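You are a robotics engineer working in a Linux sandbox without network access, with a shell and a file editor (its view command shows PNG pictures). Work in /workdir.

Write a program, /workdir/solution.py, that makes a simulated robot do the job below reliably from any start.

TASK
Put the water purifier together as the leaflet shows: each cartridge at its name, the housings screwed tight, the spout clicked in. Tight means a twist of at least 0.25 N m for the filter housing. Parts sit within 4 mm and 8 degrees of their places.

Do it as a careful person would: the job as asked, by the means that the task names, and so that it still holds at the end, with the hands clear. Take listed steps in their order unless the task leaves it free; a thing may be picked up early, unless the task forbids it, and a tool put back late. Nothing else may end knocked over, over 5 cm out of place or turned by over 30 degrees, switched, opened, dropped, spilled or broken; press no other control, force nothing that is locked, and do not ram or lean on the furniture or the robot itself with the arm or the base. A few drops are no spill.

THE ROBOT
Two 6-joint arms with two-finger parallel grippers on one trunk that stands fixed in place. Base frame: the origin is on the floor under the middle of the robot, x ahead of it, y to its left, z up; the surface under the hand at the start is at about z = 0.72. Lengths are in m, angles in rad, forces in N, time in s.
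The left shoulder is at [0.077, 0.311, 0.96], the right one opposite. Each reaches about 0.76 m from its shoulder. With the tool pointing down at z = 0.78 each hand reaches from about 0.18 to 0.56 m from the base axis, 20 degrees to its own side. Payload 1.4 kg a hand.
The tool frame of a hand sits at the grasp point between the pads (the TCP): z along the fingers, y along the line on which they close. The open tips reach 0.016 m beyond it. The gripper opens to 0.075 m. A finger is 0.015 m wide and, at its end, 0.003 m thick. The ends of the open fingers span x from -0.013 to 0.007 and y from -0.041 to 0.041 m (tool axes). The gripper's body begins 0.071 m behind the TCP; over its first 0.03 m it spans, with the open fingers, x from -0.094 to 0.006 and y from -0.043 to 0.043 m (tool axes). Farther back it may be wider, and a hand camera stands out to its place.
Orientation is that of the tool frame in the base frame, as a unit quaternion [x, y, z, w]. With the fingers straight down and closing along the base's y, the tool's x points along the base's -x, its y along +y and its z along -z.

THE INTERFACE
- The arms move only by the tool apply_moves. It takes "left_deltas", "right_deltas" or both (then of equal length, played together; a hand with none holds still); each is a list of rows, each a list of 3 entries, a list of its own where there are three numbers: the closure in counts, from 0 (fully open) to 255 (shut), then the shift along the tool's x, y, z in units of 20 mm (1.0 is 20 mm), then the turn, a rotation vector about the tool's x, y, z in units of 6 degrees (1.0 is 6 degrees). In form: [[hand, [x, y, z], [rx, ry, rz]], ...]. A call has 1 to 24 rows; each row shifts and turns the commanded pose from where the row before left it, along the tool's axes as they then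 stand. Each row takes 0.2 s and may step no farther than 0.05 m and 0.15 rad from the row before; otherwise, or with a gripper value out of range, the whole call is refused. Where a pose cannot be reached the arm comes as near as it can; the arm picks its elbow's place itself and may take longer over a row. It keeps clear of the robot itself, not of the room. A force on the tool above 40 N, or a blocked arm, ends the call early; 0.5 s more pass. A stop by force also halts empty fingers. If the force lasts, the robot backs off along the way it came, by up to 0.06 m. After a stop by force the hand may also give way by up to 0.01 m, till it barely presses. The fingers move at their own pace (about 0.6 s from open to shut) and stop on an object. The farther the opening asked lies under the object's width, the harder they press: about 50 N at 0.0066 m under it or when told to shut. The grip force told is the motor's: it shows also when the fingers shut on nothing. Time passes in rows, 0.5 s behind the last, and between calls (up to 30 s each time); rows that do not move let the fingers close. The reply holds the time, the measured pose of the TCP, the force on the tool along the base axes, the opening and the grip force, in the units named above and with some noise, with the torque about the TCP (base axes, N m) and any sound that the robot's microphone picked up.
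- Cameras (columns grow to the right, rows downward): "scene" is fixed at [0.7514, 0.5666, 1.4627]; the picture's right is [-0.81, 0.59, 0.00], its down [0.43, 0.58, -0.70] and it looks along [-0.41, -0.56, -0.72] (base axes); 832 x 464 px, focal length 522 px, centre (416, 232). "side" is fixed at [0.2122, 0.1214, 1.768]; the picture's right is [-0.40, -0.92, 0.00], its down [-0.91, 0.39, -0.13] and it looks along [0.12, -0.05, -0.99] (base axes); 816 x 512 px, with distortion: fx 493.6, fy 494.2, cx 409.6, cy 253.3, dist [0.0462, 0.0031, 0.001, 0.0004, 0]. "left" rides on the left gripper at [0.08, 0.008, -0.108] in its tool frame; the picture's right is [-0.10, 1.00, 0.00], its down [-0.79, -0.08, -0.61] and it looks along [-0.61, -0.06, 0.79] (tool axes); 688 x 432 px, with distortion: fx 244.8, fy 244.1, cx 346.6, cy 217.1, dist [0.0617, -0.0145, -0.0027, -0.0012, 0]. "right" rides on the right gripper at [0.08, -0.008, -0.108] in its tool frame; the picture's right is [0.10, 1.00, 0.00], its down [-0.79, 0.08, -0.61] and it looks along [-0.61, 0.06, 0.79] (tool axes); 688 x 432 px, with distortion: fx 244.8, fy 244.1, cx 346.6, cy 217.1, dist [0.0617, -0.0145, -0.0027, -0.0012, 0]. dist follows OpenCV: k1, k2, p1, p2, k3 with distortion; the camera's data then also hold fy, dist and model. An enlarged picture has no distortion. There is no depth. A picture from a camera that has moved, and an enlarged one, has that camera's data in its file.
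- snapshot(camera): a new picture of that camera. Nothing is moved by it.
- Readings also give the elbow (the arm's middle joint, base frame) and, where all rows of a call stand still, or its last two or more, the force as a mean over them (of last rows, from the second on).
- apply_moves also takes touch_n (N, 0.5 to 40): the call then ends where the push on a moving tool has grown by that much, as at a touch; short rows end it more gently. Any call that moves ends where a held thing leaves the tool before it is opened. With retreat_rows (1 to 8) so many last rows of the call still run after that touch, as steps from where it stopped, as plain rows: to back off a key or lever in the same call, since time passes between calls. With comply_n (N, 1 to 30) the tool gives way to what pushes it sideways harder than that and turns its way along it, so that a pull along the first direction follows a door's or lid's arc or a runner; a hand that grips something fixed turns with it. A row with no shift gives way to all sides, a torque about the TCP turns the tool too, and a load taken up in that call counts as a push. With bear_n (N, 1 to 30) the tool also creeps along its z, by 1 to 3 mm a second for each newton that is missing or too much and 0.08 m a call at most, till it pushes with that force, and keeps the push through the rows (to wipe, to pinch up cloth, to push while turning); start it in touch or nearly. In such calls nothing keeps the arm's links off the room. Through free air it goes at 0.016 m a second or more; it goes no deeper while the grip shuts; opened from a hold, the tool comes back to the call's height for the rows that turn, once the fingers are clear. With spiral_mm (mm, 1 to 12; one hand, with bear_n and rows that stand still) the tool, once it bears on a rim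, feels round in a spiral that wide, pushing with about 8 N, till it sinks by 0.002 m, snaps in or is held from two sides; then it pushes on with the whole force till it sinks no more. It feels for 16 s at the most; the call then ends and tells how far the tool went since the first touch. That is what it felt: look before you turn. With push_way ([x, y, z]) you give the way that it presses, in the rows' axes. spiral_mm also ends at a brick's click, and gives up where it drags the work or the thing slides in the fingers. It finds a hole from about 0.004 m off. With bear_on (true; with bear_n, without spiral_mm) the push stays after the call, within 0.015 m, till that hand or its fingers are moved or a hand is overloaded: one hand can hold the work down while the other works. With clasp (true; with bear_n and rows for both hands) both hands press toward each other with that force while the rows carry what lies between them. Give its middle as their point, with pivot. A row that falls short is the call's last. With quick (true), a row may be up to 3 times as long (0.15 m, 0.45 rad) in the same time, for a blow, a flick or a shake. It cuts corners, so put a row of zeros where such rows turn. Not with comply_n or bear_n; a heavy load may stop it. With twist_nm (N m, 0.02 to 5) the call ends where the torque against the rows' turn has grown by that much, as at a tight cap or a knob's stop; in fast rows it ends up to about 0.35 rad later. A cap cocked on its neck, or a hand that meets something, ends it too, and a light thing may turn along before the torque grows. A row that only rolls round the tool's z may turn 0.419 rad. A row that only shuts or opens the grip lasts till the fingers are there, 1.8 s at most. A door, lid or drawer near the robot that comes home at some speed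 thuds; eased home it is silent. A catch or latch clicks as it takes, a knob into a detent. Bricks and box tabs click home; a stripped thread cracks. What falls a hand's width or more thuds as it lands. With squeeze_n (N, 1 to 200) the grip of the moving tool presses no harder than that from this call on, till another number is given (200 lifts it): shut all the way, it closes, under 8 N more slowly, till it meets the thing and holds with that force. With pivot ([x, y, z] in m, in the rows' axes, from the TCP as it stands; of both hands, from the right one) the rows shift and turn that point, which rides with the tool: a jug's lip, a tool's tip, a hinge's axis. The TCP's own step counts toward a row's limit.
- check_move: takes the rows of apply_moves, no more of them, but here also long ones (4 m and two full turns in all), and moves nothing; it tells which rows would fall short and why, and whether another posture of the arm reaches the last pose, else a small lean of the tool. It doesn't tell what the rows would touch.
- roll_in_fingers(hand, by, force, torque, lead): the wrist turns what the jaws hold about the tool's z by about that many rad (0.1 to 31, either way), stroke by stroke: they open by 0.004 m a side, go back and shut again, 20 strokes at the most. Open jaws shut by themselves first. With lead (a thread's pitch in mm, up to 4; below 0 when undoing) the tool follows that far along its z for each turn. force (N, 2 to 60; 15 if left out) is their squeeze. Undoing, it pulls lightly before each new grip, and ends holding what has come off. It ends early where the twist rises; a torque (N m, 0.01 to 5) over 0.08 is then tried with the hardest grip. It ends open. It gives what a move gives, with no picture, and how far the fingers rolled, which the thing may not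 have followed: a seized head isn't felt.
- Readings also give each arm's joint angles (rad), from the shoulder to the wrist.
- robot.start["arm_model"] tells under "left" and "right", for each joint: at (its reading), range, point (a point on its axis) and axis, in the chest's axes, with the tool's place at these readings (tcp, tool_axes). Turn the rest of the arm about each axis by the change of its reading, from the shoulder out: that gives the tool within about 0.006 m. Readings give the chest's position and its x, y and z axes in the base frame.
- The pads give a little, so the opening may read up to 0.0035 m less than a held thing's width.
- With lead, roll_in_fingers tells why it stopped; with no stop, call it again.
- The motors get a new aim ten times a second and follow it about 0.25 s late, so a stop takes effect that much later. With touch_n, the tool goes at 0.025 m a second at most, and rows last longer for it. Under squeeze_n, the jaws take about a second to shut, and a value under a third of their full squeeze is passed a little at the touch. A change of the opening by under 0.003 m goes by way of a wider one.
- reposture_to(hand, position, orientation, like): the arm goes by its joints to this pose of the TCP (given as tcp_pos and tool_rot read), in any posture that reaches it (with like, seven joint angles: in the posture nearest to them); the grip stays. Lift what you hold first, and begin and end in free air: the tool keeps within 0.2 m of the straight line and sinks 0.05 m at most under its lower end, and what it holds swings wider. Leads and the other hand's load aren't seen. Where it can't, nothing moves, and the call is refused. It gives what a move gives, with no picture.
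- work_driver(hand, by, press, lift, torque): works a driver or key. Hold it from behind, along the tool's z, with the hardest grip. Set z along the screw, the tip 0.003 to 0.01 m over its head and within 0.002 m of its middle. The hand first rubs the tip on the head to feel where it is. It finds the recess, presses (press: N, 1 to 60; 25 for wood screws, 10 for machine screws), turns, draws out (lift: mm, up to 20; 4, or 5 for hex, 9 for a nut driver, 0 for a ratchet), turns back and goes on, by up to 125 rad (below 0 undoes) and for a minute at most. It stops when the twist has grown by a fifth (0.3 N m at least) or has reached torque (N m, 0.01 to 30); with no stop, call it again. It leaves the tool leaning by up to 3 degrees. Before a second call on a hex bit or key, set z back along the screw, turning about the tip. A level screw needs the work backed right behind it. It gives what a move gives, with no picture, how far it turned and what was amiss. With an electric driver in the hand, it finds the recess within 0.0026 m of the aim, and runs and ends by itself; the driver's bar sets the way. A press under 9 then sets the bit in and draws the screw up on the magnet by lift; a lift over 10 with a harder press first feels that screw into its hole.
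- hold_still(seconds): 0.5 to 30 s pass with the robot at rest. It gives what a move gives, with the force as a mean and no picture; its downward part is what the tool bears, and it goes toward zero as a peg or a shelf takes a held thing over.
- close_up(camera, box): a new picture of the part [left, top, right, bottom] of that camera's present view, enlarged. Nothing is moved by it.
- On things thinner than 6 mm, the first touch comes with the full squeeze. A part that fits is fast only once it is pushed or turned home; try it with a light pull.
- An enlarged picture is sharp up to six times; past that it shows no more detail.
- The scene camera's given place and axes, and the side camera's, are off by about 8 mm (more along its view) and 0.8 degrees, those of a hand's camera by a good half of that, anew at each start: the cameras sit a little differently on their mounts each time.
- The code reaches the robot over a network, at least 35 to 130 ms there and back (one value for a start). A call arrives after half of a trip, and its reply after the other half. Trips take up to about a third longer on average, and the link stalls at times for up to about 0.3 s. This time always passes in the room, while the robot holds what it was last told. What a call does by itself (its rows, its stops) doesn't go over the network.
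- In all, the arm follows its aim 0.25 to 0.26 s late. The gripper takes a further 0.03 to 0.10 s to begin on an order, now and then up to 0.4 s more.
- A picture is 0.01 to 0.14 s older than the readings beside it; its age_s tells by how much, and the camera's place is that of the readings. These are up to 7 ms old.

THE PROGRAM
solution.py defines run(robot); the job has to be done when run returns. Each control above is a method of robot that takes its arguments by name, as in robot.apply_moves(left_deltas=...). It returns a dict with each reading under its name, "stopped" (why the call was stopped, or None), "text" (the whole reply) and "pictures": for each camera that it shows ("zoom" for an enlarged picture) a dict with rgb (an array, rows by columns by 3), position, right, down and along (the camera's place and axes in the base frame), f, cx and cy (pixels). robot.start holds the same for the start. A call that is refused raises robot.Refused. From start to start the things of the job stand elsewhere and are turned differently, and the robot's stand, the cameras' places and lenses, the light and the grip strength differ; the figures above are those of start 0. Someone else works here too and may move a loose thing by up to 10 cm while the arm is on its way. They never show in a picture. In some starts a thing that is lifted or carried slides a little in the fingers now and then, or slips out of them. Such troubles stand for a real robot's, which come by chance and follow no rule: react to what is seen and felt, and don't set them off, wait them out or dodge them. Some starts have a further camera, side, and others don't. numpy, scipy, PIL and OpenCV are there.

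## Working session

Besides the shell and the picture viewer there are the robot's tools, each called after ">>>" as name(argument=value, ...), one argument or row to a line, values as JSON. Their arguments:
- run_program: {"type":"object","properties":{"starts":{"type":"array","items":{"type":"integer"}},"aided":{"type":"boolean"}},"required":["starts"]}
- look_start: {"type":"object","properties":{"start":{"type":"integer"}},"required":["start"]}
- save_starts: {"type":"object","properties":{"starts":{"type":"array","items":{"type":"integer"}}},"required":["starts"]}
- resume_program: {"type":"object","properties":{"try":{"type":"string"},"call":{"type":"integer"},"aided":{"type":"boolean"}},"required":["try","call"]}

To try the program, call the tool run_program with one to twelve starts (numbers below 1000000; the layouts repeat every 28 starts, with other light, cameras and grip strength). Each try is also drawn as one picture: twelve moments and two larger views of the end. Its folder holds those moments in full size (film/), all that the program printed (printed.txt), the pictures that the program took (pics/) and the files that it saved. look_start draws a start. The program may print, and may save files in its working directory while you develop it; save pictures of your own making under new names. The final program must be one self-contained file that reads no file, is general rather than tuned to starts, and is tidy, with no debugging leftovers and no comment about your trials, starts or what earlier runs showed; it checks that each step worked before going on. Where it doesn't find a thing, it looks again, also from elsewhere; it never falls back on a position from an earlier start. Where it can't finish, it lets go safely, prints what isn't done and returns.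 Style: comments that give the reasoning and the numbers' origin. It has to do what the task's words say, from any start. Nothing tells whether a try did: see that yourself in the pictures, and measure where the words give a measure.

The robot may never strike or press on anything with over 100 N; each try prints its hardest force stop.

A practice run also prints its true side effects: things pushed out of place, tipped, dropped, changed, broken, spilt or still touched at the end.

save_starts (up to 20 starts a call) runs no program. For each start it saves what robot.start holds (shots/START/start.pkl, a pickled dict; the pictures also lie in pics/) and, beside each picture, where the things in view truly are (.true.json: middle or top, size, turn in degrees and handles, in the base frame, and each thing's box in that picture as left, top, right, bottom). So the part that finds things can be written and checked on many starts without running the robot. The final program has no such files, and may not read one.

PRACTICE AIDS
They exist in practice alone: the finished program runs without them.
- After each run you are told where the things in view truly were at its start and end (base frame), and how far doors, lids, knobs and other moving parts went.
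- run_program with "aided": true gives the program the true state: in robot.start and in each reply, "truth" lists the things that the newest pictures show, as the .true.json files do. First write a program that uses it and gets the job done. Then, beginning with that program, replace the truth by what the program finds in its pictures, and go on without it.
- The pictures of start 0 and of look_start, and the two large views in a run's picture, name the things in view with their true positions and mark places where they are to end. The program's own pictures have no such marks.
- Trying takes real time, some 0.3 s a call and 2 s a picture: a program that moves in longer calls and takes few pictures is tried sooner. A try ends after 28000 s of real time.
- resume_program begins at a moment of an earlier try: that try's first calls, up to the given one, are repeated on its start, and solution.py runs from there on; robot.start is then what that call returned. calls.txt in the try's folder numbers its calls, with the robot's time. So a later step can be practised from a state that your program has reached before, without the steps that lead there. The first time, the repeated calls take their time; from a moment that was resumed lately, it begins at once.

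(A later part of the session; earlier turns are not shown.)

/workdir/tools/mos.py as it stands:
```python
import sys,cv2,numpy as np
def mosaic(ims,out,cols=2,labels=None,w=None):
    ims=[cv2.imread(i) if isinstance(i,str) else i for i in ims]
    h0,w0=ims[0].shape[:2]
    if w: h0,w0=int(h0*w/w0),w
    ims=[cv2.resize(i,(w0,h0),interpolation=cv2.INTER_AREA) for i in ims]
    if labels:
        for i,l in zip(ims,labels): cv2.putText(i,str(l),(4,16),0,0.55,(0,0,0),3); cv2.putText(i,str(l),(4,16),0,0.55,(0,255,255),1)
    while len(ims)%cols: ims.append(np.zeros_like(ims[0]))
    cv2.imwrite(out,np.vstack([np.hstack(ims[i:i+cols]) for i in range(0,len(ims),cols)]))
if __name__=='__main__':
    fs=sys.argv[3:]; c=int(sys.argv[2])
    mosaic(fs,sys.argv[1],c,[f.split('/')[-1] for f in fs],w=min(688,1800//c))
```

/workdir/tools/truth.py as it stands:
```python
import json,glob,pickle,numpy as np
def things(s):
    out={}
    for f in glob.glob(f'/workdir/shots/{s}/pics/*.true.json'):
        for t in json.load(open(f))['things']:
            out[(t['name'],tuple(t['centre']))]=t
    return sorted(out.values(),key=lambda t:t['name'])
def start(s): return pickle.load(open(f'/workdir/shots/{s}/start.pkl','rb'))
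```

```bash
cd /workdir; cat > exp/lib1.py <<'E'
import numpy as np,pickle,time,cv2
from scipy.spatial.transform import Rotation as Rot
np.set_printoptions(precision=4,suppress=True,linewidth=190)
def rv(v): return Rot.from_rotvec(v).as_matrix()
def lg(R): return Rot.from_matrix(R).as_rotvec()
R0=np.diag([-1.,1,-1]); RT0=np.array([[0,0,1.],[0,1,0],[-1,0,0]])
def ori(yaw,tilt=0,side=0):
    return rv([0,0,np.radians(yaw)])@rv([np.radians(side),0,0])@rv([0,-np.radians(tilt),0])@R0
IDX=[0,1,3,4,5,6]
LO=np.array([-2.583,-1.536,.035,-1.536,.035,-2.059]);HI=np.array([3.019,2.059,3.054,1.536,3.107,2.059])
def fk(h,q):
    s=1 if h=='left' else -1
    az=-s*q[0]; Z=rv([0,0,az]); ph=q[1]+q[2]-np.pi/2
    P0=np.array([.06,.3*s,.96]); P1=P0+Z@[.02,0,0]; P2=P1+Z@rv([0,q[1],0])@[0,0,.264]
    P3=P2+Z@rv([0,ph,0])@[.245,0,.06]; A=Z@rv([0,ph+q[3],0]); W=P3+A@[.074,0,0]
    B=A@rv([0,0,s*(q[4]-np.pi/2)]); R=B@rv([-s*q[5],0,0])@RT0
    P=np.array([P0,P1,P2,P3,W,W]); AX=np.array([[0,0,-s],Z[:,1],Z[:,1],Z[:,1],s*A[:,2],-s*B[:,0]])
    return R,W+R@[.044,0,.1663],P,AX
def jac(h,q,pt=None):
    R,p,P,A=fk(h,q); p=p if pt is None else pt
    return np.vstack([np.cross(A,p-P).T,A.T])
def ik(h,R,p):
    s=1 if h=='left' else -1
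    W=p-R@[.044,0,.1663]-[.06,.3*s,.96]; az=np.arctan2(W[1],W[0])
    M=rv([0,0,-az])@R@RT0.T
    a=np.arcsin(np.clip(M[1,0],-1,1)); ph=np.arctan2(-M[2,0],M[0,0]); b=np.arctan2(-M[1,2],M[1,1])
    r=np.hypot(W[0],W[1])-.02-.074*np.cos(ph); z=W[2]+.074*np.sin(ph)
    L1=.264;L2=np.hypot(.245,.06); c=(r*r+z*z-L1*L1-L2*L2)/(2*L1*L2)
    if abs(c)>1: return None
    e=np.arccos(c); q2=np.arctan2(r,z)-np.arctan2(L2*np.sin(e),L1+L2*np.cos(e)); q3=e+np.arctan2(.06,.245)
    return np.array([-s*az,q2,q3,ph-(q2+q3-np.pi/2),np.pi/2+s*a,-s*b])
def okq(q,m=0.04): return q is not None and (q>LO+m).all() and (q<HI-m).all() and q[2]>0.45
class Bot:
    def __init__(s,robot):
        s.r=robot; s.last=robot.start; s.log=[]; s.n=0
        s.qc={h:s.q(h) for h in('left','right')}; s.g={'left':0,'right':0}
        d=np.array([.007,.024,.02,.016,.012,.016])
        s.dp={h:d.copy() for h in s.qc}; s.dm={h:-d for h in s.qc}
        s.log.append(dict(n=0,name='start',res={k:v for k,v in robot.start.items() if k!='pictures'}))
    def pose(s,h): return Rot.from_quat(s.last[h+'_tool_rot']).as_matrix(),np.array(s.last[h+'_tcp_pos'])
    def q(s,h):
        q=np.array(s.last[h+'_joint angles'])[IDX]; J=jac(h,q)[:3]; e=np.array(s.last[h+'_tcp_pos'])-fk(h,q)[1]
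        return q+J.T@np.linalg.solve(J@J.T+np.eye(3)*(.1e-3/.6e-3)**2,e)
    def call(s,name,**k):
        r=getattr(s.r,name)(**k); s.n+=1
        if 'time_s' in r: s.last=r
        e=dict(n=s.n,name=name,args=k,res={a:b for a,b in r.items() if a!='pictures'},state={a:b for a,b in s.last.items() if a not in('pictures','arm_model')},qc=dict(s.qc))
        if r.get('pictures'):
            c=list(r['pictures'].values())[0]; e['cam']={a:b for a,b in c.items() if a!='rgb'}
        s.log.append(e)
        return r
    def save(s): pickle.dump(s.log,open('log.pkl','wb'))
    def play(s,h,qs,still=0,**k):
        rows=[]; Rc,pc=fk(h,s.qc[h])[:2]
        for q in qs:
            R,p=fk(h,q)[:2]
            rows.append([s.g[h],list(Rc.T@(p-pc)/0.02),list(lg(Rc.T@R)/np.radians(6))]); Rc,pc=R,p
        rows+=[[s.g[h],[0,0,0],[0,0,0]]]*still
        s.qc[h]=qs[-1]
        while rows:
            r=s.call('apply_moves',**{h+'_deltas':rows[:24]},**k); rows=rows[24:]
            if r['stopped'] or 'out of reach' in r['text']: print('STOP',r['stopped'],[l for l in r['text'].split('\n') if ':' not in l[:32]]); break
        return r
    def goq(s,h,qd,still=0,tol=0.0007,v=0.04,**k):
        q0=s.q(h); e=qd-q0; off0=s.qc[h]-q0
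        off=np.where(e>tol,s.dp[h],np.where(e<-tol,s.dm[h],np.clip(off0,s.dm[h]*.8,s.dp[h]*.8)))
        qc=np.clip(qd+off,LO+.003,HI-.003); a=s.qc[h]
        n=1
        while True:
            qs=[a+(qc-a)*(i+1)/n for i in range(n)]; F=[fk(h,q) for q in [a]+qs]
            if all(np.linalg.norm(F[i][1]-F[i+1][1])<v and np.linalg.norm(lg(F[i][0].T@F[i+1][0]))<.14 for i in range(n)): break
            n+=1
        r=s.play(h,qs,still,**k); q1=s.q(h); mv=q1-q0; lag=qc-q1
        for j in range(6):
            if e[j]>tol: s.dp[h][j]=lag[j] if mv[j]>0.0007 else lag[j]+0.001
            elif e[j]<-tol: s.dm[h][j]=lag[j] if mv[j]<-0.0007 else lag[j]-0.001
        R,p=fk(h,qd)[:2]; Rm,pm=fk(h,q1)[:2]
        print(s.n,h,'e',e*1e3,'left',(qd-q1)*1e3,'lag',lag*1e3,'mm',(pm-p)*1e3,'F',r[h+'_wrist_force'])
        return np.linalg.norm(pm-p)
    def goto(s,h,R,p,it=1,**k):
        q=ik(h,R,np.array(p,float))
        if not okq(q): print('unreachable',h,p,q); return False
        for i in range(it):
            if s.goq(h,q,**k)<0.0004: break
        return True
    def grip(s,h,g,n=3,**k):
        s.g[h]=g
        r=s.call('apply_moves',**{h+'_deltas':[[g,[0,0,0],[0,0,0]]]*n},**k)
        print(s.n,'grip',r[h+'_opening'],r[h+'_finger_force'],r['stopped']); return r
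    def snap(s,h): return s.call('snapshot',camera=h)['pictures'][h]
    def zoom(s,h,box): return s.call('close_up',camera=h,box=[int(b) for b in box])['pictures']['zoom']
    def zoomat(s,h,c,P,w):
        u=proj(c,P); hh=w*.628; u=np.clip(u,[w/2,hh/2],[688-w/2,432-hh/2])
        return s.zoom(h,[u[0]-w/2,u[1]-hh/2,u[0]+w/2,u[1]+hh/2])
def proj(c,P):
    d=np.asarray(P)-c['position']; z=d@c['along']
    return np.stack([c['cx']+c['f']*(d@c['right'])/z,c['cy']+c['f']*(d@c['down'])/z],-1)
def azim(h,p): return np.degrees(np.arctan2(p[1]-(.3 if h=='left' else -.3),p[0]-.06))
E
cat > exp/e2.py <<'E'
def run(robot):
    b=Bot(robot)
    T=robot.start['truth']
    def get(n,i=0): return np.array([t for t in T if t['name']==n][i]['centre'])
    def view(h,c,yaw,tilt,side,d,w,it=1,safe=0.93):
        R=ori(azim(h,c)+yaw,tilt,side)
        look=R@np.array([-.42,0,.9]); p=c-look*d-R@[.08,0,-.108]
        if b.goto(h,R,p,it=it):
            cam=b.snap(h)
            for ww in w: b.zoomat(h,cam,c,ww)
    c=get('purifier base'); h='right'
    b.goto('left',ori(0),[.28,.42,.98])
    view(h,c,0,0,0,.27,[330],it=5)
    rng=np.random.default_rng(0)
    R,p=b.pose(h)
    for i in range(6):
        p=p+rng.normal(size=3)*[.002,.002,.004]; print('small'); b.goto(h,R,p,it=4)
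    u=np.array([np.cos(np.radians(26)),np.sin(np.radians(26)),0])
    view(h,c+u*.07,0,0,0,.23,[170]); view(h,c-u*.07,0,-20,0,.23,[170]); view(h,c,0,20,0,.25,[170,330])
    view(h,c+u*.1,60,0,0,.23,[170]);view(h,c,60,15,0,.27,[330]); view(h,c,60,-15,0,.27,[330])
    b.goto(h,ori(20),[.3,-.2,.99])
    sp=get('purifier spout')
    b.goto(h,ori(40,10),[.25,-.42,1.02])
    view(h,sp,50,25,0,.36,[300])
    view(h,sp,90,25,0,.36,[300])
    ho=get('filter housing',2)
    b.goto(h,ori(0,10),[.33,-.25,1.02])
    view(h,ho,0,30,0,.33,[200])
    b.goto(h,ori(0),[.28,-.3,1.0])
    h='left'
    view(h,get('seal ring',0),0,0,0,.23,[130]);view(h,get('seal ring',0),0,-20,0,.23,[130]);view(h,get('seal ring',0),0,25,0,.25,[130])
    b.goto(h,ori(0),[.28,.3,.95])
    view(h,get('end plug',0),0,0,0,.22,[115]);view(h,get('end plug',0),0,30,0,.25,[115])
    b.goto(h,ori(0),[.28,.3,.95])
    view(h,get('sediment cartridge'),0,25,0,.28,[200]);view(h,get('mineral cartridge'),0,0,0,.26,[200])
    b.save()
E
cat exp/lib1.py exp/e2.py > solution.py; python3 - <<'E'
import sys; sys.path.insert(0,'tools'); sys.path.insert(0,'exp')
from truth import *; from kin0 import Kin; from lib1 import *
st=start(3)
for h in('left','right'):
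    k=Kin(st['arm_model'][h],np.array([0,0,.96]))
    for i in range(3):
        q=k.at+np.random.randn(6)*.3
        R,p=k.fk(q)[:2]; R2,p2=fk(h,q)[:2]; print((p-p2)*1e3,lg(R@R2.T)*1e3,ik(h,R2,p2)-q)
E
```

```text
[0.0015 0.004  0.0749] [ 0.0951 -0.1071  0.052 ] [ 0. -0.  0. -0.  0.  0.]
[0.0075 0.0253 0.0887] [ 0.0353 -0.1361  0.0549] [-0.  0.  0. -0.  0.  0.]
[-0.0041  0.0168  0.0348] [ 0.0833 -0.1058  0.0763] [ 0. -0. -0.  0.  0.  0.]
[-0.0424 -0.0287 -0.0404] [-0.0109  0.0864  0.0805] [ 0.  0. -0.  0.  0.  0.]
[-0.0443 -0.0092 -0.0799] [-0.0182  0.0693  0.0995] [ 0. -0.  0. -0.  0.  0.]
[-0.0271 -0.0365 -0.0467] [0.0294 0.0607 0.0971] [ 0. -0. -0.  0.  0.  0.]
```

>>> run_program(
  starts=[0],
  aided=true,
)

```text
start 0: the program ran to its end; ended at 65 s after 84 calls; force stops 0; side effects: none; picture: runs/006_start0/film.png
truly, at the start (base frame, m): purifier base middle [0.357, -0.06, 0.745], turned 26.0 degrees; seal ring middle [0.363, 0.251, 0.738], turned -95.0 degrees; sediment cartridge middle [0.405, 0.445, 0.77], turned -48.0 degrees; end plug middle [0.236, 0.099, 0.733], turned -8.0 degrees; seal ring middle [0.453, 0.243, 0.738], turned -95.0 degrees; carbon cartridge middle [0.482, 0.387, 0.778], turned -22.0 degrees; end plug middle [0.568, 0.024, 0.733], turned -44.0 degrees; seal ring middle [0.542, 0.235, 0.738], turned -95.0 degrees; mineral cartridge middle [0.265, 0.344, 0.77], turned -43.0 degrees; end plug middle [0.477, 0.115, 0.733], turned -111.0 degrees; filter housing middle [0.33, -0.253, 0.794], turned -94.0 degrees; filter housing middle [0.435, -0.271, 0.794], turned -74.0 degrees; filter housing middle [0.592, -0.192, 0.786], turned -177.0 degrees; purifier spout middle [0.315, -0.342, 0.834],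 turned -94.0 degrees; housing board middle [0.417, -0.299, 0.736], turned -94.0 degrees; side rail middle [0.44, 0.611, 0.742], turned 0.0 degrees
truly, at the end (base frame, m): purifier base middle [0.357, -0.06, 0.745], turned 26.0 degrees; seal ring middle [0.363, 0.251, 0.738], turned -95.0 degrees; sediment cartridge middle [0.405, 0.445, 0.77], turned -48.0 degrees; end plug middle [0.236, 0.099, 0.733], turned -8.0 degrees; seal ring middle [0.453, 0.243, 0.738], turned -95.0 degrees; carbon cartridge middle [0.482, 0.387, 0.778], turned -22.0 degrees; end plug middle [0.568, 0.024, 0.733], turned -44.0 degrees; seal ring middle [0.542, 0.235, 0.738], turned -95.0 degrees; mineral cartridge middle [0.265, 0.344, 0.77], turned -43.0 degrees; end plug middle [0.477, 0.115, 0.733], turned -111.0 degrees; filter housing middle [0.33, -0.253, 0.794], turned -94.0 degrees; filter housing middle [0.435, -0.271, 0.794], turned -74.0 degrees; filter housing middle [0.592, -0.192, 0.786], turned -177.0 degrees; purifier spout middle [0.315, -0.342, 0.834], turned -94.0 degrees; cartridge board middle [0.458, 0.307, 0.731], turned -95.0 degrees; housing board middle [0.417, -0.299, 0.736], turned -94.0 degrees
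3407  16.0916 -20.9465] mm [11.2468 -1.7148 -2.1019] F [-4.9, 0.1, -0.2]
68 left e [    1.739  -1003.9757  1275.8209  -999.1518     1.5935    -4.9465] left [ -4.0295 -10.806   -2.5479 -28.7587  -6.94     9.9314] lag [  0.7886 -29.9791  16.406  -65.1949  10.1516 -11.0151] mm [-8.9841  2.1437 -4.5544] F [1.9, -1.7, -0.2]
71 left e [-164.3577  157.5229 -670.7762  907.4731   -6.94      9.9314] left [ -5.6653  -5.5548  -9.628    9.7342   0.3002 -14.1329] lag [-10.9264  21.0472 -30.2035  73.0748 -11.6998  16.2173] mm [-0.3848 -1.916  -3.5188] F [-3.2, -0.3, -1.4]
72 left e [ 845.9489  307.9102  178.1465 -491.5053    0.3002  -14.1329] left [  9.9282   8.1705 -12.7246  27.4582   7.2412  -0.1177] lag [ 10.7168  29.2177   3.6814 -37.7368  -2.1187 -11.1329] mm [ 2.833  -1.1901 -1.2536] F [-0.2, -0.4, 1.1]
STOP None ["left hand out of reach, approached as far as the arm can: row 3 (row 3: the arm would meet the robot's body; short by 0.01 m and 0.087 rad)", "left joints allow a turn about the tool's z of: [0.0, -1.571]"]
75 left e [   9.9282 -772.1614  726.0962 -454.6295    7.2412   -0.1177] left [   1.839  -437.7967  411.7126 -249.4548    1.6319   -4.9565] lag [  12.5559 -467.7759  415.394  -287.1916   11.7835  -13.8628] mm [ 26.9803 -30.9191  11.6079] F [2.9, -1.6, -0.3]
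STOP None ['left hand out of reach, approached as far as the arm can: row 8 (row 8: joint 4 at its end (1 is at the shoulder); short by 0.011 m and 0.052 rad)', "left joints allow a turn about the tool's z of: [2.443, -1.745]"]
78 left e [-849.7752   29.0702 -514.8827  733.8723    1.6319   -4.9565] left [-275.5554 -396.9422  428.3318 -294.9008 -148.4746 -242.9409] lag [-286.4818 -367.7245  398.1283 -221.826  -136.6911 -254.0738] mm [ 37.5755 -58.1424   9.3296] F [-5.5, 1.5, -1.9]
79 left e [ -673.4298  -501.7942   810.8004 -1008.8496  -148.4746  -242.9409] left [-286.6372  313.7094 -136.0884  -30.1656 -514.4962   -0.1872] lag [-573.119  -154.0665  279.3055 -317.3572 -526.196  -255.261 ] mm [-31.5169  -0.6397  48.8824] F [2.6, -1.3, 2.2]
STOP None ["left hand out of reach, approached as far as the arm can: row 5 (row 5: the arm would meet the robot's body; short by 0.023 m and 0.14 rad)", "left joints allow a turn about the tool's z of: [0.0, -1.92]"]
82 left e [-100.1893  316.7488 -204.0014  471.0403 -514.4962   -0.1872] left [ -73.5695  315.6213 -205.1727  285.8596 -152.0953 -171.018 ] lag [-646.6885  -52.1031  192.9555   64.0337 -679.2913 -375.2268] mm [24.3869  7.956   6.1698] F [0.5, -1.0, 0.2]
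```

```bash
cd /workdir; python3 - <<'E'
import re
for l in open('runs/006_start0/printed.txt').read().split('\n')[:52]:
    print(re.sub(r'\s+',' ',re.sub(r'(\.\d)\d+',r'\1',l)))
E
P=runs/006_start0/pics; python3 tools/mos.py view/a.png 2 $(ls $P/*zoom.png | head -8);python3 tools/mos.py view/b.png 2 $(ls $P/*zoom.png | tail -n +9)
```

```text
1 left e [128.5 -37.3 20.5 -10.2 1.6 112.3] left [-0.1 4.8 1.8 -7.2 1.4 23.3] lag [ 6.8 -19.1 21.8 -23.2 13.4 39.3] mm [-1.1 0.1 1.7] F [3.7, 1.6, 1.8]
2 right e [ 118.0 214.3 -9.7 -185.2 -17.4 -547.9] left [ -1.1 -0.5 -8.0 -4.6 -5.3 -20.9] lag [ 5.8 23.4 -28.0 -20.6 -17.3 -36.9] mm [-3.1 -1.9 -1.5] F [-3.4, -2.7, -0.1]
3 right e [ -1.1 -0.5 -8.0 -4.6 -5.3 -20.9] left [ 4.4 0.2 4.3 4.2 -3.1 16.9] lag [ -2.5 18.9 -23.7 -16.4 -20.4 -19.9] mm [ 3.6 -0.7 0.7] F [-3.8, -3.2, 0.2]
4 right e [ 4.4 0.2 4.3 4.2 -3.1 16.9] left [-1.8 -1.8 4.2 -0.8 5.0 4.9] lag [ 4.0 16.8 24.2 15.1 -15.3 20.9] mm [-0.0 1.5 0.2] F [-0.3, -1.0, 1.0]
5 right e [-1.8 -1.8 4.2 -0.8 5.0 4.9] left [ 3.2 1.4 -14.5 -0.1 -1.5 -7.1] lag [ 0.7 -22.5 10.6 -16.5 10.4 13.7] mm [-2.7 -3.6 -2.3 ] F [3.5, 2.2, 0.2]
6 right e [ 3.2 1.4 -14.5 -0.1 -1.5 -7.1] left [-0.0 0.1 6.6 2.5 3.2 7.1] lag [ 3.9 23.5 -17.1 -10.7 -12.1 -12.8] mm [1.9 1.8 1.2] F [-3.0, -3.8, -0.4]
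small
9 right e [-1.5 -0.9 -8.8 11.4 -0.4 0.1] left [ 2.0 1.7 -2.8 4.4 -0.3 2.0] lag [ 2.7 -20.8 -19.9 19.6 -10.0 -8.2] mm [ 0.8 -0.4 -0.1] F [-0.7, 0.1, -2.4]
10 right e [ 2.0 1.7 -2.8 4.4 -0.3 2.0] left [-1.5 -1.2 -0.5 -0.9 0.4 -0.1] lag [ 2.4 22.3 -20.5 18.6 -9.3 13.6] mm [-0.7 0.1 -0.4] F [-3.3, -2.7, -1.6]
11 right e [-1.5 -1.2 -0.5 -0.9 0.4 -0.1] left [-0.2 1.1 2.7 0.9 -2.1 0.0] lag [ 2.4 -19.6 -13.7 -15.5 -11.4 10.9] mm [1.0 0.5 0.8] F [-0.2, -0.6, -1.7]
12 right e [-0.2 1.1 2.7 0.9 -2.1 0.0] left [ 0.7 -1.2 -0.7 -1.2 1.3 -0.1] lag [ 2.6 21.1 9.9 17.3 -10.8 10.7 ] mm [-0.4 -0.4 -0.4] F [-1.7, -2.0, 1.5]
small
13 right e [-1.7 -4.5 -1.5 2.9 1.3 -2.5] left [-2.9 -2.5 2.2 -1.3 -4.0 0.5] lag [ -0.4 -22.2 -18.3 16.0 6.3 -12.2 ] mm [-0.0 0.3 -0.3 ] F [1.3, 0.1, -2.7]
14 right e [-2.9 -2.5 2.2 -1.3 -4.0 0.5] left [ 0.1 -1.1 -3.0 3.7 -1.6 2.4] lag [ -1.3 -23.4 6.8 -11.8 -12.4 -7.4] mm [ 0.1 -0.4 -1.1] F [5.1, 4.3, 0.4]
15 right e [ 0.1 -1.1 -3.0 3.7 -1.6 2.4] left [ 0.5 -0.7 -3.0 -1.4 0.1 -0.5 ] lag [ -0.4 -24.1 -21.3 14.5 -12.3 13.1] mm [-0.9 -0.9 -0.8] F [-0.3, -1.1, -2.7]
16 right e [ 0.5 -0.7 -3.0 -1.4 0.1 -0.5 ] left [-0.8 -0.7 -1.0 1.5 -2.1 -0.4 ] lag [ -1.2 -25.9 -23.3 -10.2 -11.9 10.0] mm [ 0.0 -0.0 -0.5] F [-0.4, 0.9, -3.4]
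small
17 right e [ -1.2 14.2 -12.5 -1.9 -2.1 -0.8] left [ 1.5 11.8 -7.6 3.2 -0.0 0.1] lag [ 0.2 32.9 -31.0 -7.0 -12.3 -12.1] mm [-0.1 -0.8 2.2 ] F [-4.9, -2.7, -0.6]
18 right e [ 1.5 11.8 -7.6 3.2 -0.0 0.1] left [ 0.4 -0.4 6.0 0.1 0.0 0.1] lag [ 2.8 32.4 -25.0 14.7 -9.8 -9.6] mm [1.5 1.0 1.0 ] F [-4.1, -4.3, -0.7]
19 right e [ 0.4 -0.4 6.0 0.1 0.0 0.1] left [ 0.3 -1.7 5.0 0.6 1.0 0.1] lag [ 2.6 24.2 11.8 12.4 -8.7 -9.4 ] mm [1.1 1.0 0.4] F [0.5, 0.9, 2.2]
20 right e [ 0.3 -1.7 5.0 0.6 1.0 0.1] left [-1.6 0.8 5.1 -3.6 -3.9 0.1 ] lag [ 0.5 -26.1 16.9 8.1 2.4 -9.3 ] mm [0.6 0.4 1.4] F [3.8, 2.2, 0.1]
small
21 right e [-0.1 -9.7 20.7 -8.7 -3.8 1.6 ] left [-1.4 -9.4 -4.5 -5.4 -0.2 -5.2] lag [ -0.8 -35.5 13.4 -12.4 -12.5 7.8 ] mm [-3.1 -1.6 -3.7] F [5.3, 3.8, -1.1]
22 right e [-1.4 -9.4 -4.5 -5.4 -0.2 -5.2] left [-0.7 -4.5 15.0 -5.5 -1.5 -1.4] lag [ -0.5 -41.0 -9.9 -17.9 -11.6 -13.5] mm [2.2 1.8 1.7] F [1.7, 1.0, -2.8]
23 right e [-0.7 -4.5 15.0 -5.5 -1.5 -1.4] left [ 1.3 4.3 11.2 -3.3 0.3 -1.4] lag [ -0.2 -36.7 24.6 -22.2 -12.2 -15.0] mm [2.5 1.5 3.8] F [4.9, 2.7, 1.0]
24 right e [ 1.3 4.3 11.2 -3.3 0.3 -1.4] left [-0.2 -5.5 -3.8 0.3 1.1 5.6] lag [ 2.5 26.8 20.8 -21.9 -8.5 -10.3] mm [-1.2 -0.9 -2.6] F [0.1, -0.5, 2.0]
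small
25 right e [ 6.3 -14.7 30.7 -25.1 1.2 12.2] left [ 3.3 -4.1 -0.7 -11.2 -2.2 8.3] lag [ 5.8 -40.8 20.0 -33.1 0.2 16.2] mm [-1.3 -3.5 -1.0] F [4.3, 3.5, -0.4]
26 right e [ 3.3 -4.1 -0.7 -11.2 -2.2 8.3] left [ 1.9 6.3 -1.3 4.5 -1.6 0.1] lag [ 7.8 -34.4 -11.3 -28.6 -13.8 16.4] mm [1.5 0.0 1.6] F [1.1, 0.9, -1.9]
27 right e [ 1.9 6.3 -1.3 4.5 -1.6 0.1] left [ 1.6 -10.1 7.8 1.1 3.0 -1.7] lag [ 9.5 16.7 -4.4 15.8 -11.7 11.3] mm [ 1.4 1.2 -1.8] F [-2.9, -4.2, -0.4]
28 right e [ 1.6 -10.1 7.8 1.1 3.0 -1.7] left [ -1.8 -10.3 2.5 -4.0 -0.1 -1.6] lag [ 8.6 -44.7 22.5 11.8 0.0 -12.0] mm [-1.2 -0.1 -2.7] F [5.0, 3.4, 0.2]
small
29 right e [ -1.6 -15.6 15.8 -12.0 -0.1 -1.4] left [ 0.2 6.4 0.3 -2.4 -2.0 -1.4] lag [ -0.0 -39.3 22.8 -31.0 -2.0 -14.4] mm [ 0.2 -0.2 2.2 ] F [4.4, 4.4, -0.1]
30 right e [ 0.2 6.4 0.3 -2.4 -2.0 -1.4] left [ 1.0 6.3 -8.7 10.5 1.4 3.3] lag [ 1.0 23.0 9.5 -20.5 -10.3 -12.1] mm [ 0.4 -0.0 -0.1] F [-1.1, -0.1, 1.7]
31 right e [ 1.0 6.3 -8.7 10.5 1.4 3.3] left [-2.3 0.4 -7.2 3.6 0.1 -1.5] lag [ 6.3 24.4 -11.7 15.5 0.1 14.8] mm [-1.6 -0.1 -1.4] F [-2.3, -2.3, 0.1]
32 right e [-2.3 0.4 -7.2 3.6 0.1 -1.5] left [ 1.5 1.7 -8.3 3.6 0.2 0.4 ] lag [ 1.5 21.2 -20.0 19.2 0.3 -11.6] mm [-0.9 -1.4 -1.2] F [-4.5, -3.0, -1.4]
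33 right e [ -37.3 411.1 -567.5 161.1 3.8 1.9] left [ -8.5 19.6 -35.3 36.7 1.9 1.9 ] lag [ -7.0 44.1 -56.3 56.9 2.1 16.8] mm [-1.4 3.8 -0.7] F [-5.7, -4.4, -0.9]
36 right e [ 76.2 -47.4 209.2 208.3 1.9 1.9 ] left [ -3.3 -7.9 8.5 -31.8 13.7 -8.9 ] lag [ 3.0 -47.3 31.4 25.0 15.8 8.8] mm [-6.3 -0.5 2.5] F [5.8, 4.8, -1.7]
39 right e [ -53.2 -685.7 914.5 -958.2 13.7 -8.9 ] left [ -7.8 16.3 -8.9 -49.8 -16.4 -6.9] lag [-14.9 -31.0 22.4 -70.3 0.4 -18.6] mm [-10.5 -8.5 0.7] F [3.1, 3.1, -0.6]
43 right e [ -6.5 854.0 -1332.2 784.8 -16.4 -1006.0] left [ 11.4 -20.7 29.4 24.3 3.6 -23.0] lag [ -3.5 23.3 -26.9 49.4 -6.6 -41.6] mm [10.2 2.7 -3.2] F [-6.8, -5.9, -0.8]
46 right e [-156.9 -666.0 989.7 -383.9 -241.3 -226.6] left [ -8.5 0.9 3.5 3.8 -25.5 13.3] lag [-12.0 -30.1 25.9 -66.5 -32.2 -28.3] mm [3.2 0.0 1.2] F [3.1, 3.3, -0.3]
49 right e [ 335.9 383.2 -569.4 459.0 418.4 363.4] left [ 0.7 6.3 2.7 0.1 38.5 20.5] lag [ 3.8 29.7 -24.2 49.6 39.0 29.3] mm [-2.9 4.5 0.3] F [-4.3, -5.2, -0.6]
52 right e [-468.1 -612.0 393.6 56.5 -160.4 912.2] left [ -0.9 -7.5 2.8 -34.7 15.9 -14.9] lag [-13.0 -37.6 28.8 14.8 -16.3 14.4] mm [-8.2 0.4 0.5 ] F [4.6, 1.8, 1.2]
53 right e [ -892.4 -293.6 142.7 47.7 -146.7 -1250.2 ] left [-4.7 21.6 -3.9 -8.0 -3.5 -4.2] lag [-17.7 -16.0 24.9 6.8 -19.8 -32.6] mm [-3.4 2.4 3.4] F [3.2, -0.5, 2.2]
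54 right e [-463.9 -74.6 160.4 34.5 -274.8 -490.3] left [ 6.0 0.2 -7.8 10.4 -23.8 -13.3 ] lag [-11.6 -15.8 17.0 17.2 -43.7 -45.9] mm [-4.1 -3.3 -2.6] F [2.9, -2.4, 1.9]
unreachable right [ 0.2 -0.4 0.9] [-0.7 0.2 1.4 1.6 1.2 -2.2]
57 right e [1142.5 288.8 -346.6 -158.3 440.1 1840.4] left [ 7.4 -15.3 14.7 31.0 -7.8 44.3] lag [ 11.2 14.3 -9.4 -35.4 31.1 58.7] mm [11.9 -3.3 -0.2 ] F [-3.3, -1.0, -2.6]
58 right e [ 33.7 158.4 275.6 -755.3 -37.8 -127.0] left [ -0.1 4.7 3.6 -29.2 24.5 23.0] lag [ 11.1 19.1 20.6 -64.6 -19.1 -22.8] mm [-5.9 1.9 0.6] F [0.4, -0.9, 1.9]
61 right e [-200.3 -225.4 -105.0 833.2 24.5 23.0] left [ 7.9 2.0 -6.9 23.4 -15.4 -37.1] lag [ -3.6 -13.7 -16.4 40.7 15.7 21.5] mm [ 4.0 -2.7 -2.0] F [-0.9, 0.1, -1.7]
62 left e [ 581.9 323.1 197.2 -524.1 0.0 427.8] left [ -1.9 -8.7 -2.8 -13.2 1.9 -9.0] lag [ 4.8 15.2 18.9 -36.4 13.5 30.3] mm [-5.4 -0.4 -2.1] F [0.2, -0.2, 2.1]
65 left e [ -1.9 438.9 -611.0 496.4 1.9 -9.0] left [ 1.7 11.3 -0.5 47.3 1.5 -4.9] lag [ -5.2 26.6 -20.5 63.3 16.0 -20.9] mm [11.2 -1.7 -2.1] F [-4.9, 0.1, -0.2]
68 left e [ 1.7 -1003.9 1275.8 -999.1 1.5 -4.9] left [ -4.0 -10.8 -2.5 -28.7 -6.9 9.9] lag [ 0.7 -29.9 16.4 -65.1 10.1 -11.0] mm [-8.9 2.1 -4.5] F [1.9, -1.7, -0.2]
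```

View /workdir/view/a.png

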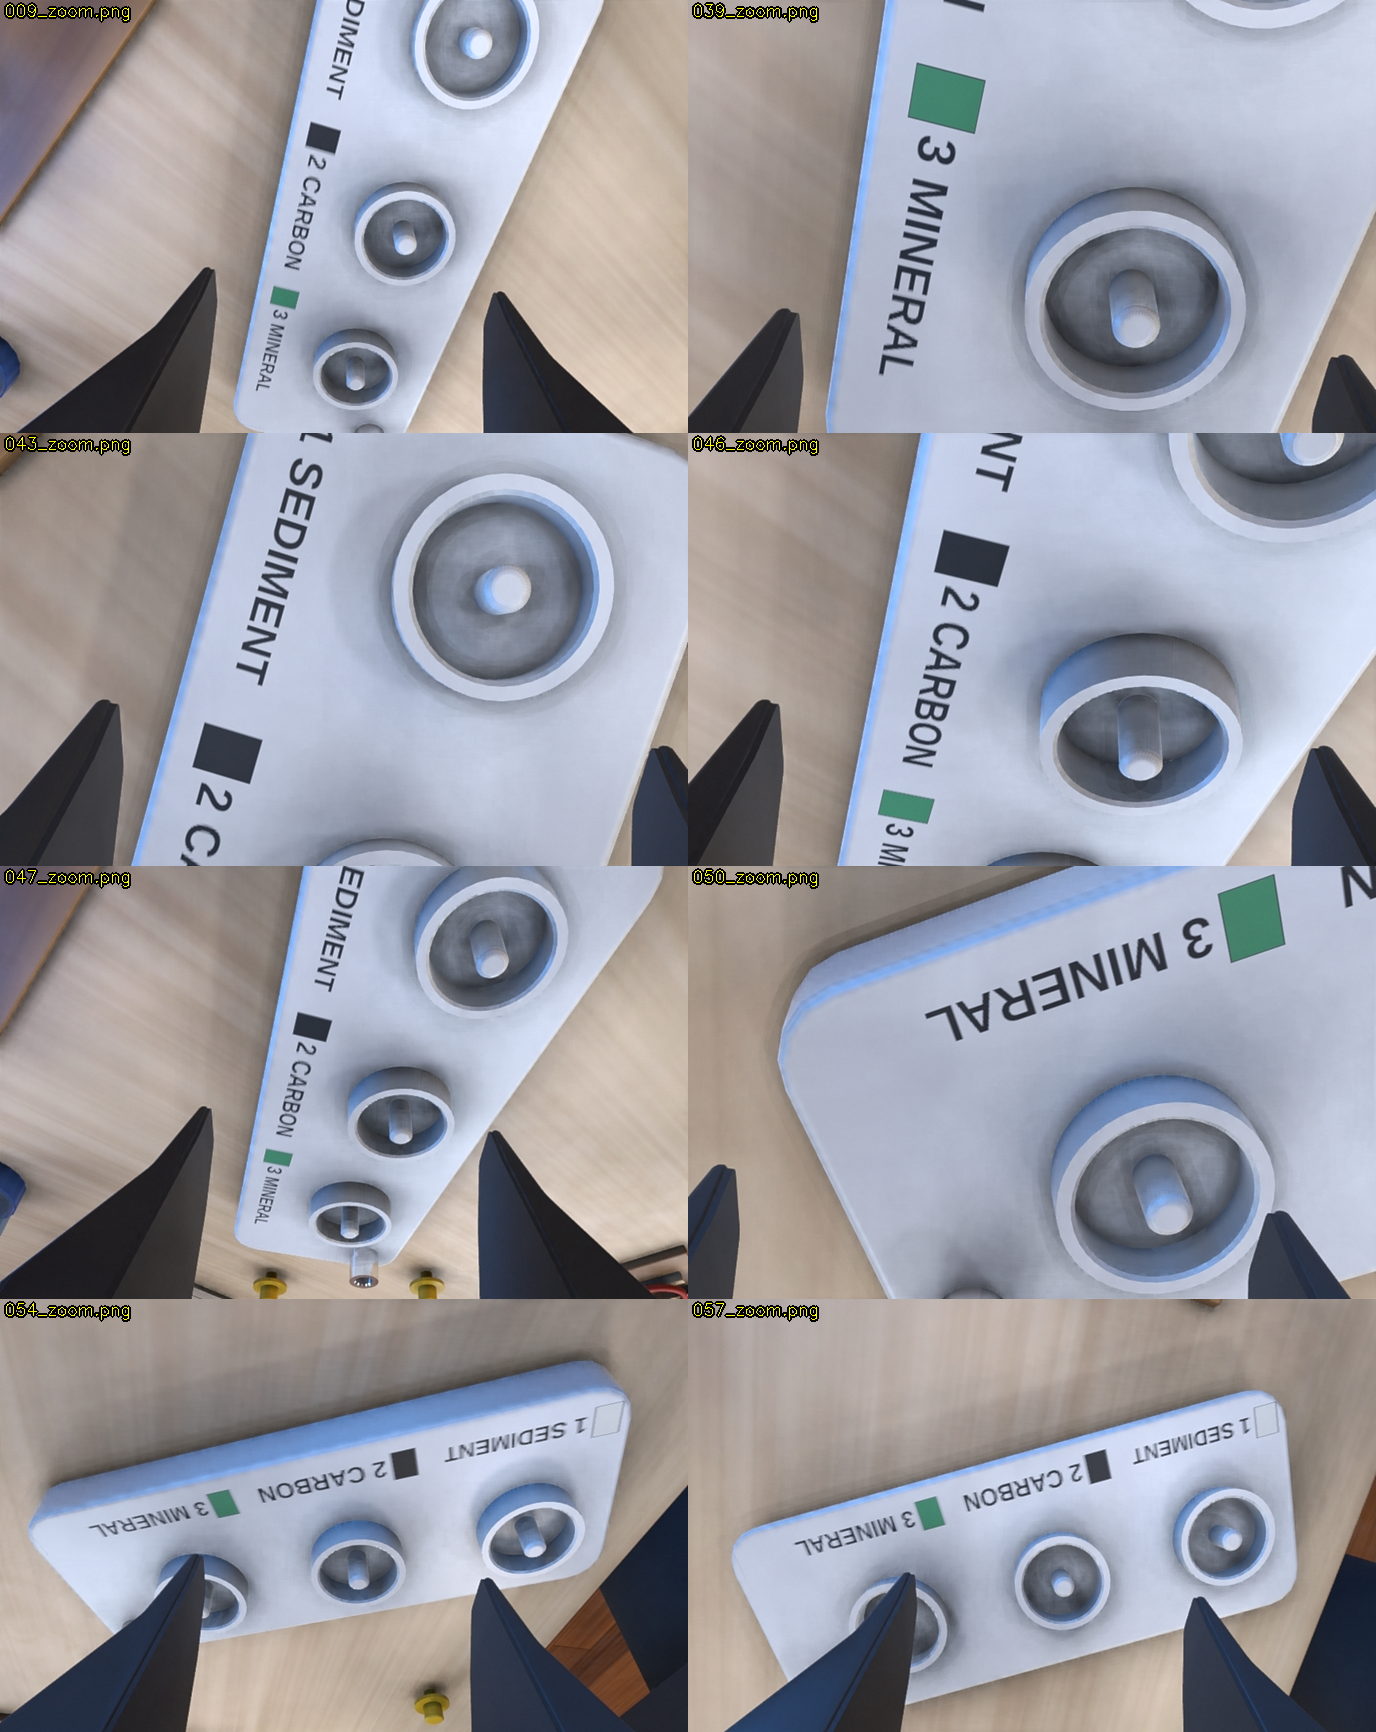

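View /workdir/view/b.png

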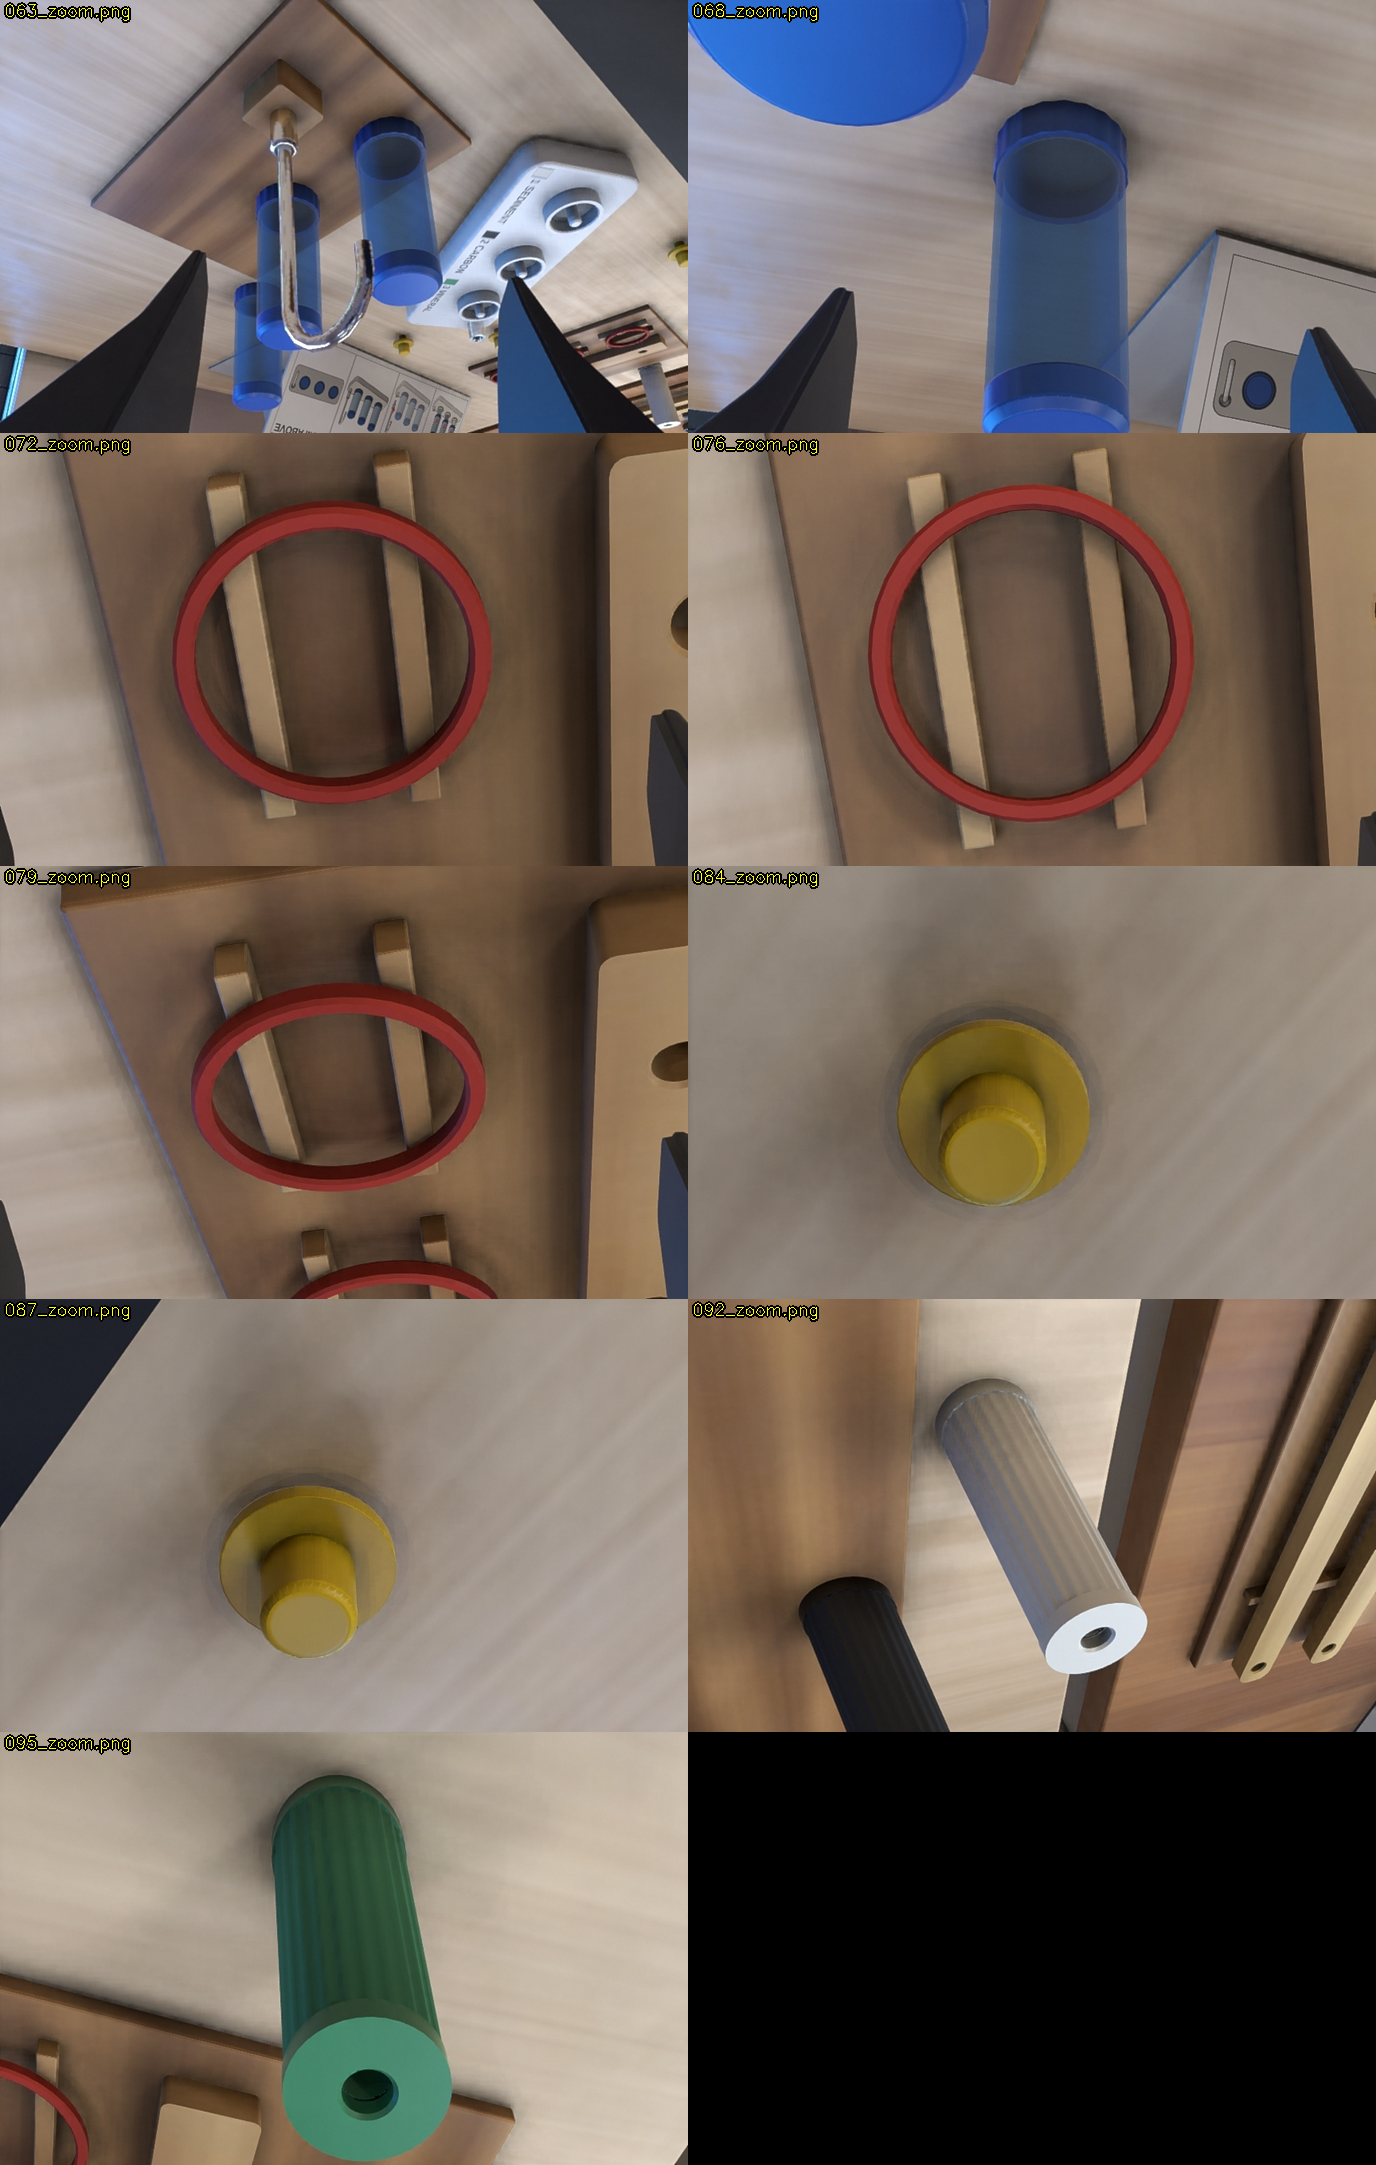

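```bash
cd /workdir; cat > tools/data.py <<'E'
import json,glob,pickle,numpy as np,cv2
def loadpic(png):
    c=json.load(open(png[:-4]+'.json'))
    for k in('position','right','down','along'): c[k]=np.array(c[k])
    c['rgb']=cv2.imread(png)[...,::-1].copy(); c['file']=png
    return c
def runpics(run):
    "pictures of a run, in order, each with its log entry"
    fs=[f for f in sorted(glob.glob(f'/workdir/runs/{run}/pics/*.png'),key=lambda f:int(f.split('/')[-1].split('_')[0])) if '/000_' not in f]
    L=pickle.load(open(f'/workdir/runs/{run}/log.pkl','rb'))
    E=[l for l in L if l['name'] in('snapshot','close_up')]
    assert len(E)==len(fs),(len(E),len(fs))
    return L,[(f,e) for f,e in zip(fs,E)]
def backproj(c,uv,z):
    uv=np.atleast_2d(uv).astype(float)
    d=c['along']+np.outer((uv[:,0]-c['cx'])/c['f'],c['right'])+np.outer((uv[:,1]-c['cy'])/c['f'],c['down'])
    return c['position']+d*((z-c['position'][2])/d[:,2])[:,None]
E
python3 - <<'E'
import sys; sys.path.insert(0,'tools'); sys.path.insert(0,'exp')
from data import *; from lib1 import *
c=loadpic('runs/002_start0/pics/007_zoom.png')
Rb=rv([0,0,np.radians(26)]); o=np.array([.357,-.06,.72])
def loc(uv,z): return (backproj(c,uv,.72+z)-o)@Rb*1e3
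print(loc([(514,82),(445,169),(369,268)],.042)); print(loc([(357,344)],.05)); print(loc([(466,49),(397,131),(322,224)],.028))
# rectified top view
xs,ys=np.meshgrid(np.arange(-170,170,.25),np.arange(80,-80,-.25))
P=np.stack([xs,ys,0*xs+28],-1)/1e3@Rb.T+o
out=[]
for f in ['runs/002_start0/pics/007_zoom.png','runs/006_start0/pics/057_zoom.png']:
    c=loadpic(f); u=proj(c,P).astype(np.float32)
    im=cv2.remap(c['rgb'][...,::-1],u[...,0],u[...,1],cv2.INTER_LINEAR)
    im[::80]=im[::80]//2; im[:,40::80]=im[:,40::80]//2; out.append(im)
cv2.imwrite('view/a.png',np.vstack(out))
E
```

```text
[[-103.2545   20.9554   42.    ]
 [ -20.5183   20.8709   42.    ]
 [  63.9552   21.9451   42.    ]]
[[118.2588  47.2287  50.    ]]
[[-131.4869  -25.7504   28.    ]
 [ -48.5884  -26.0449   28.    ]
 [  35.8921  -24.7801   28.    ]]
```

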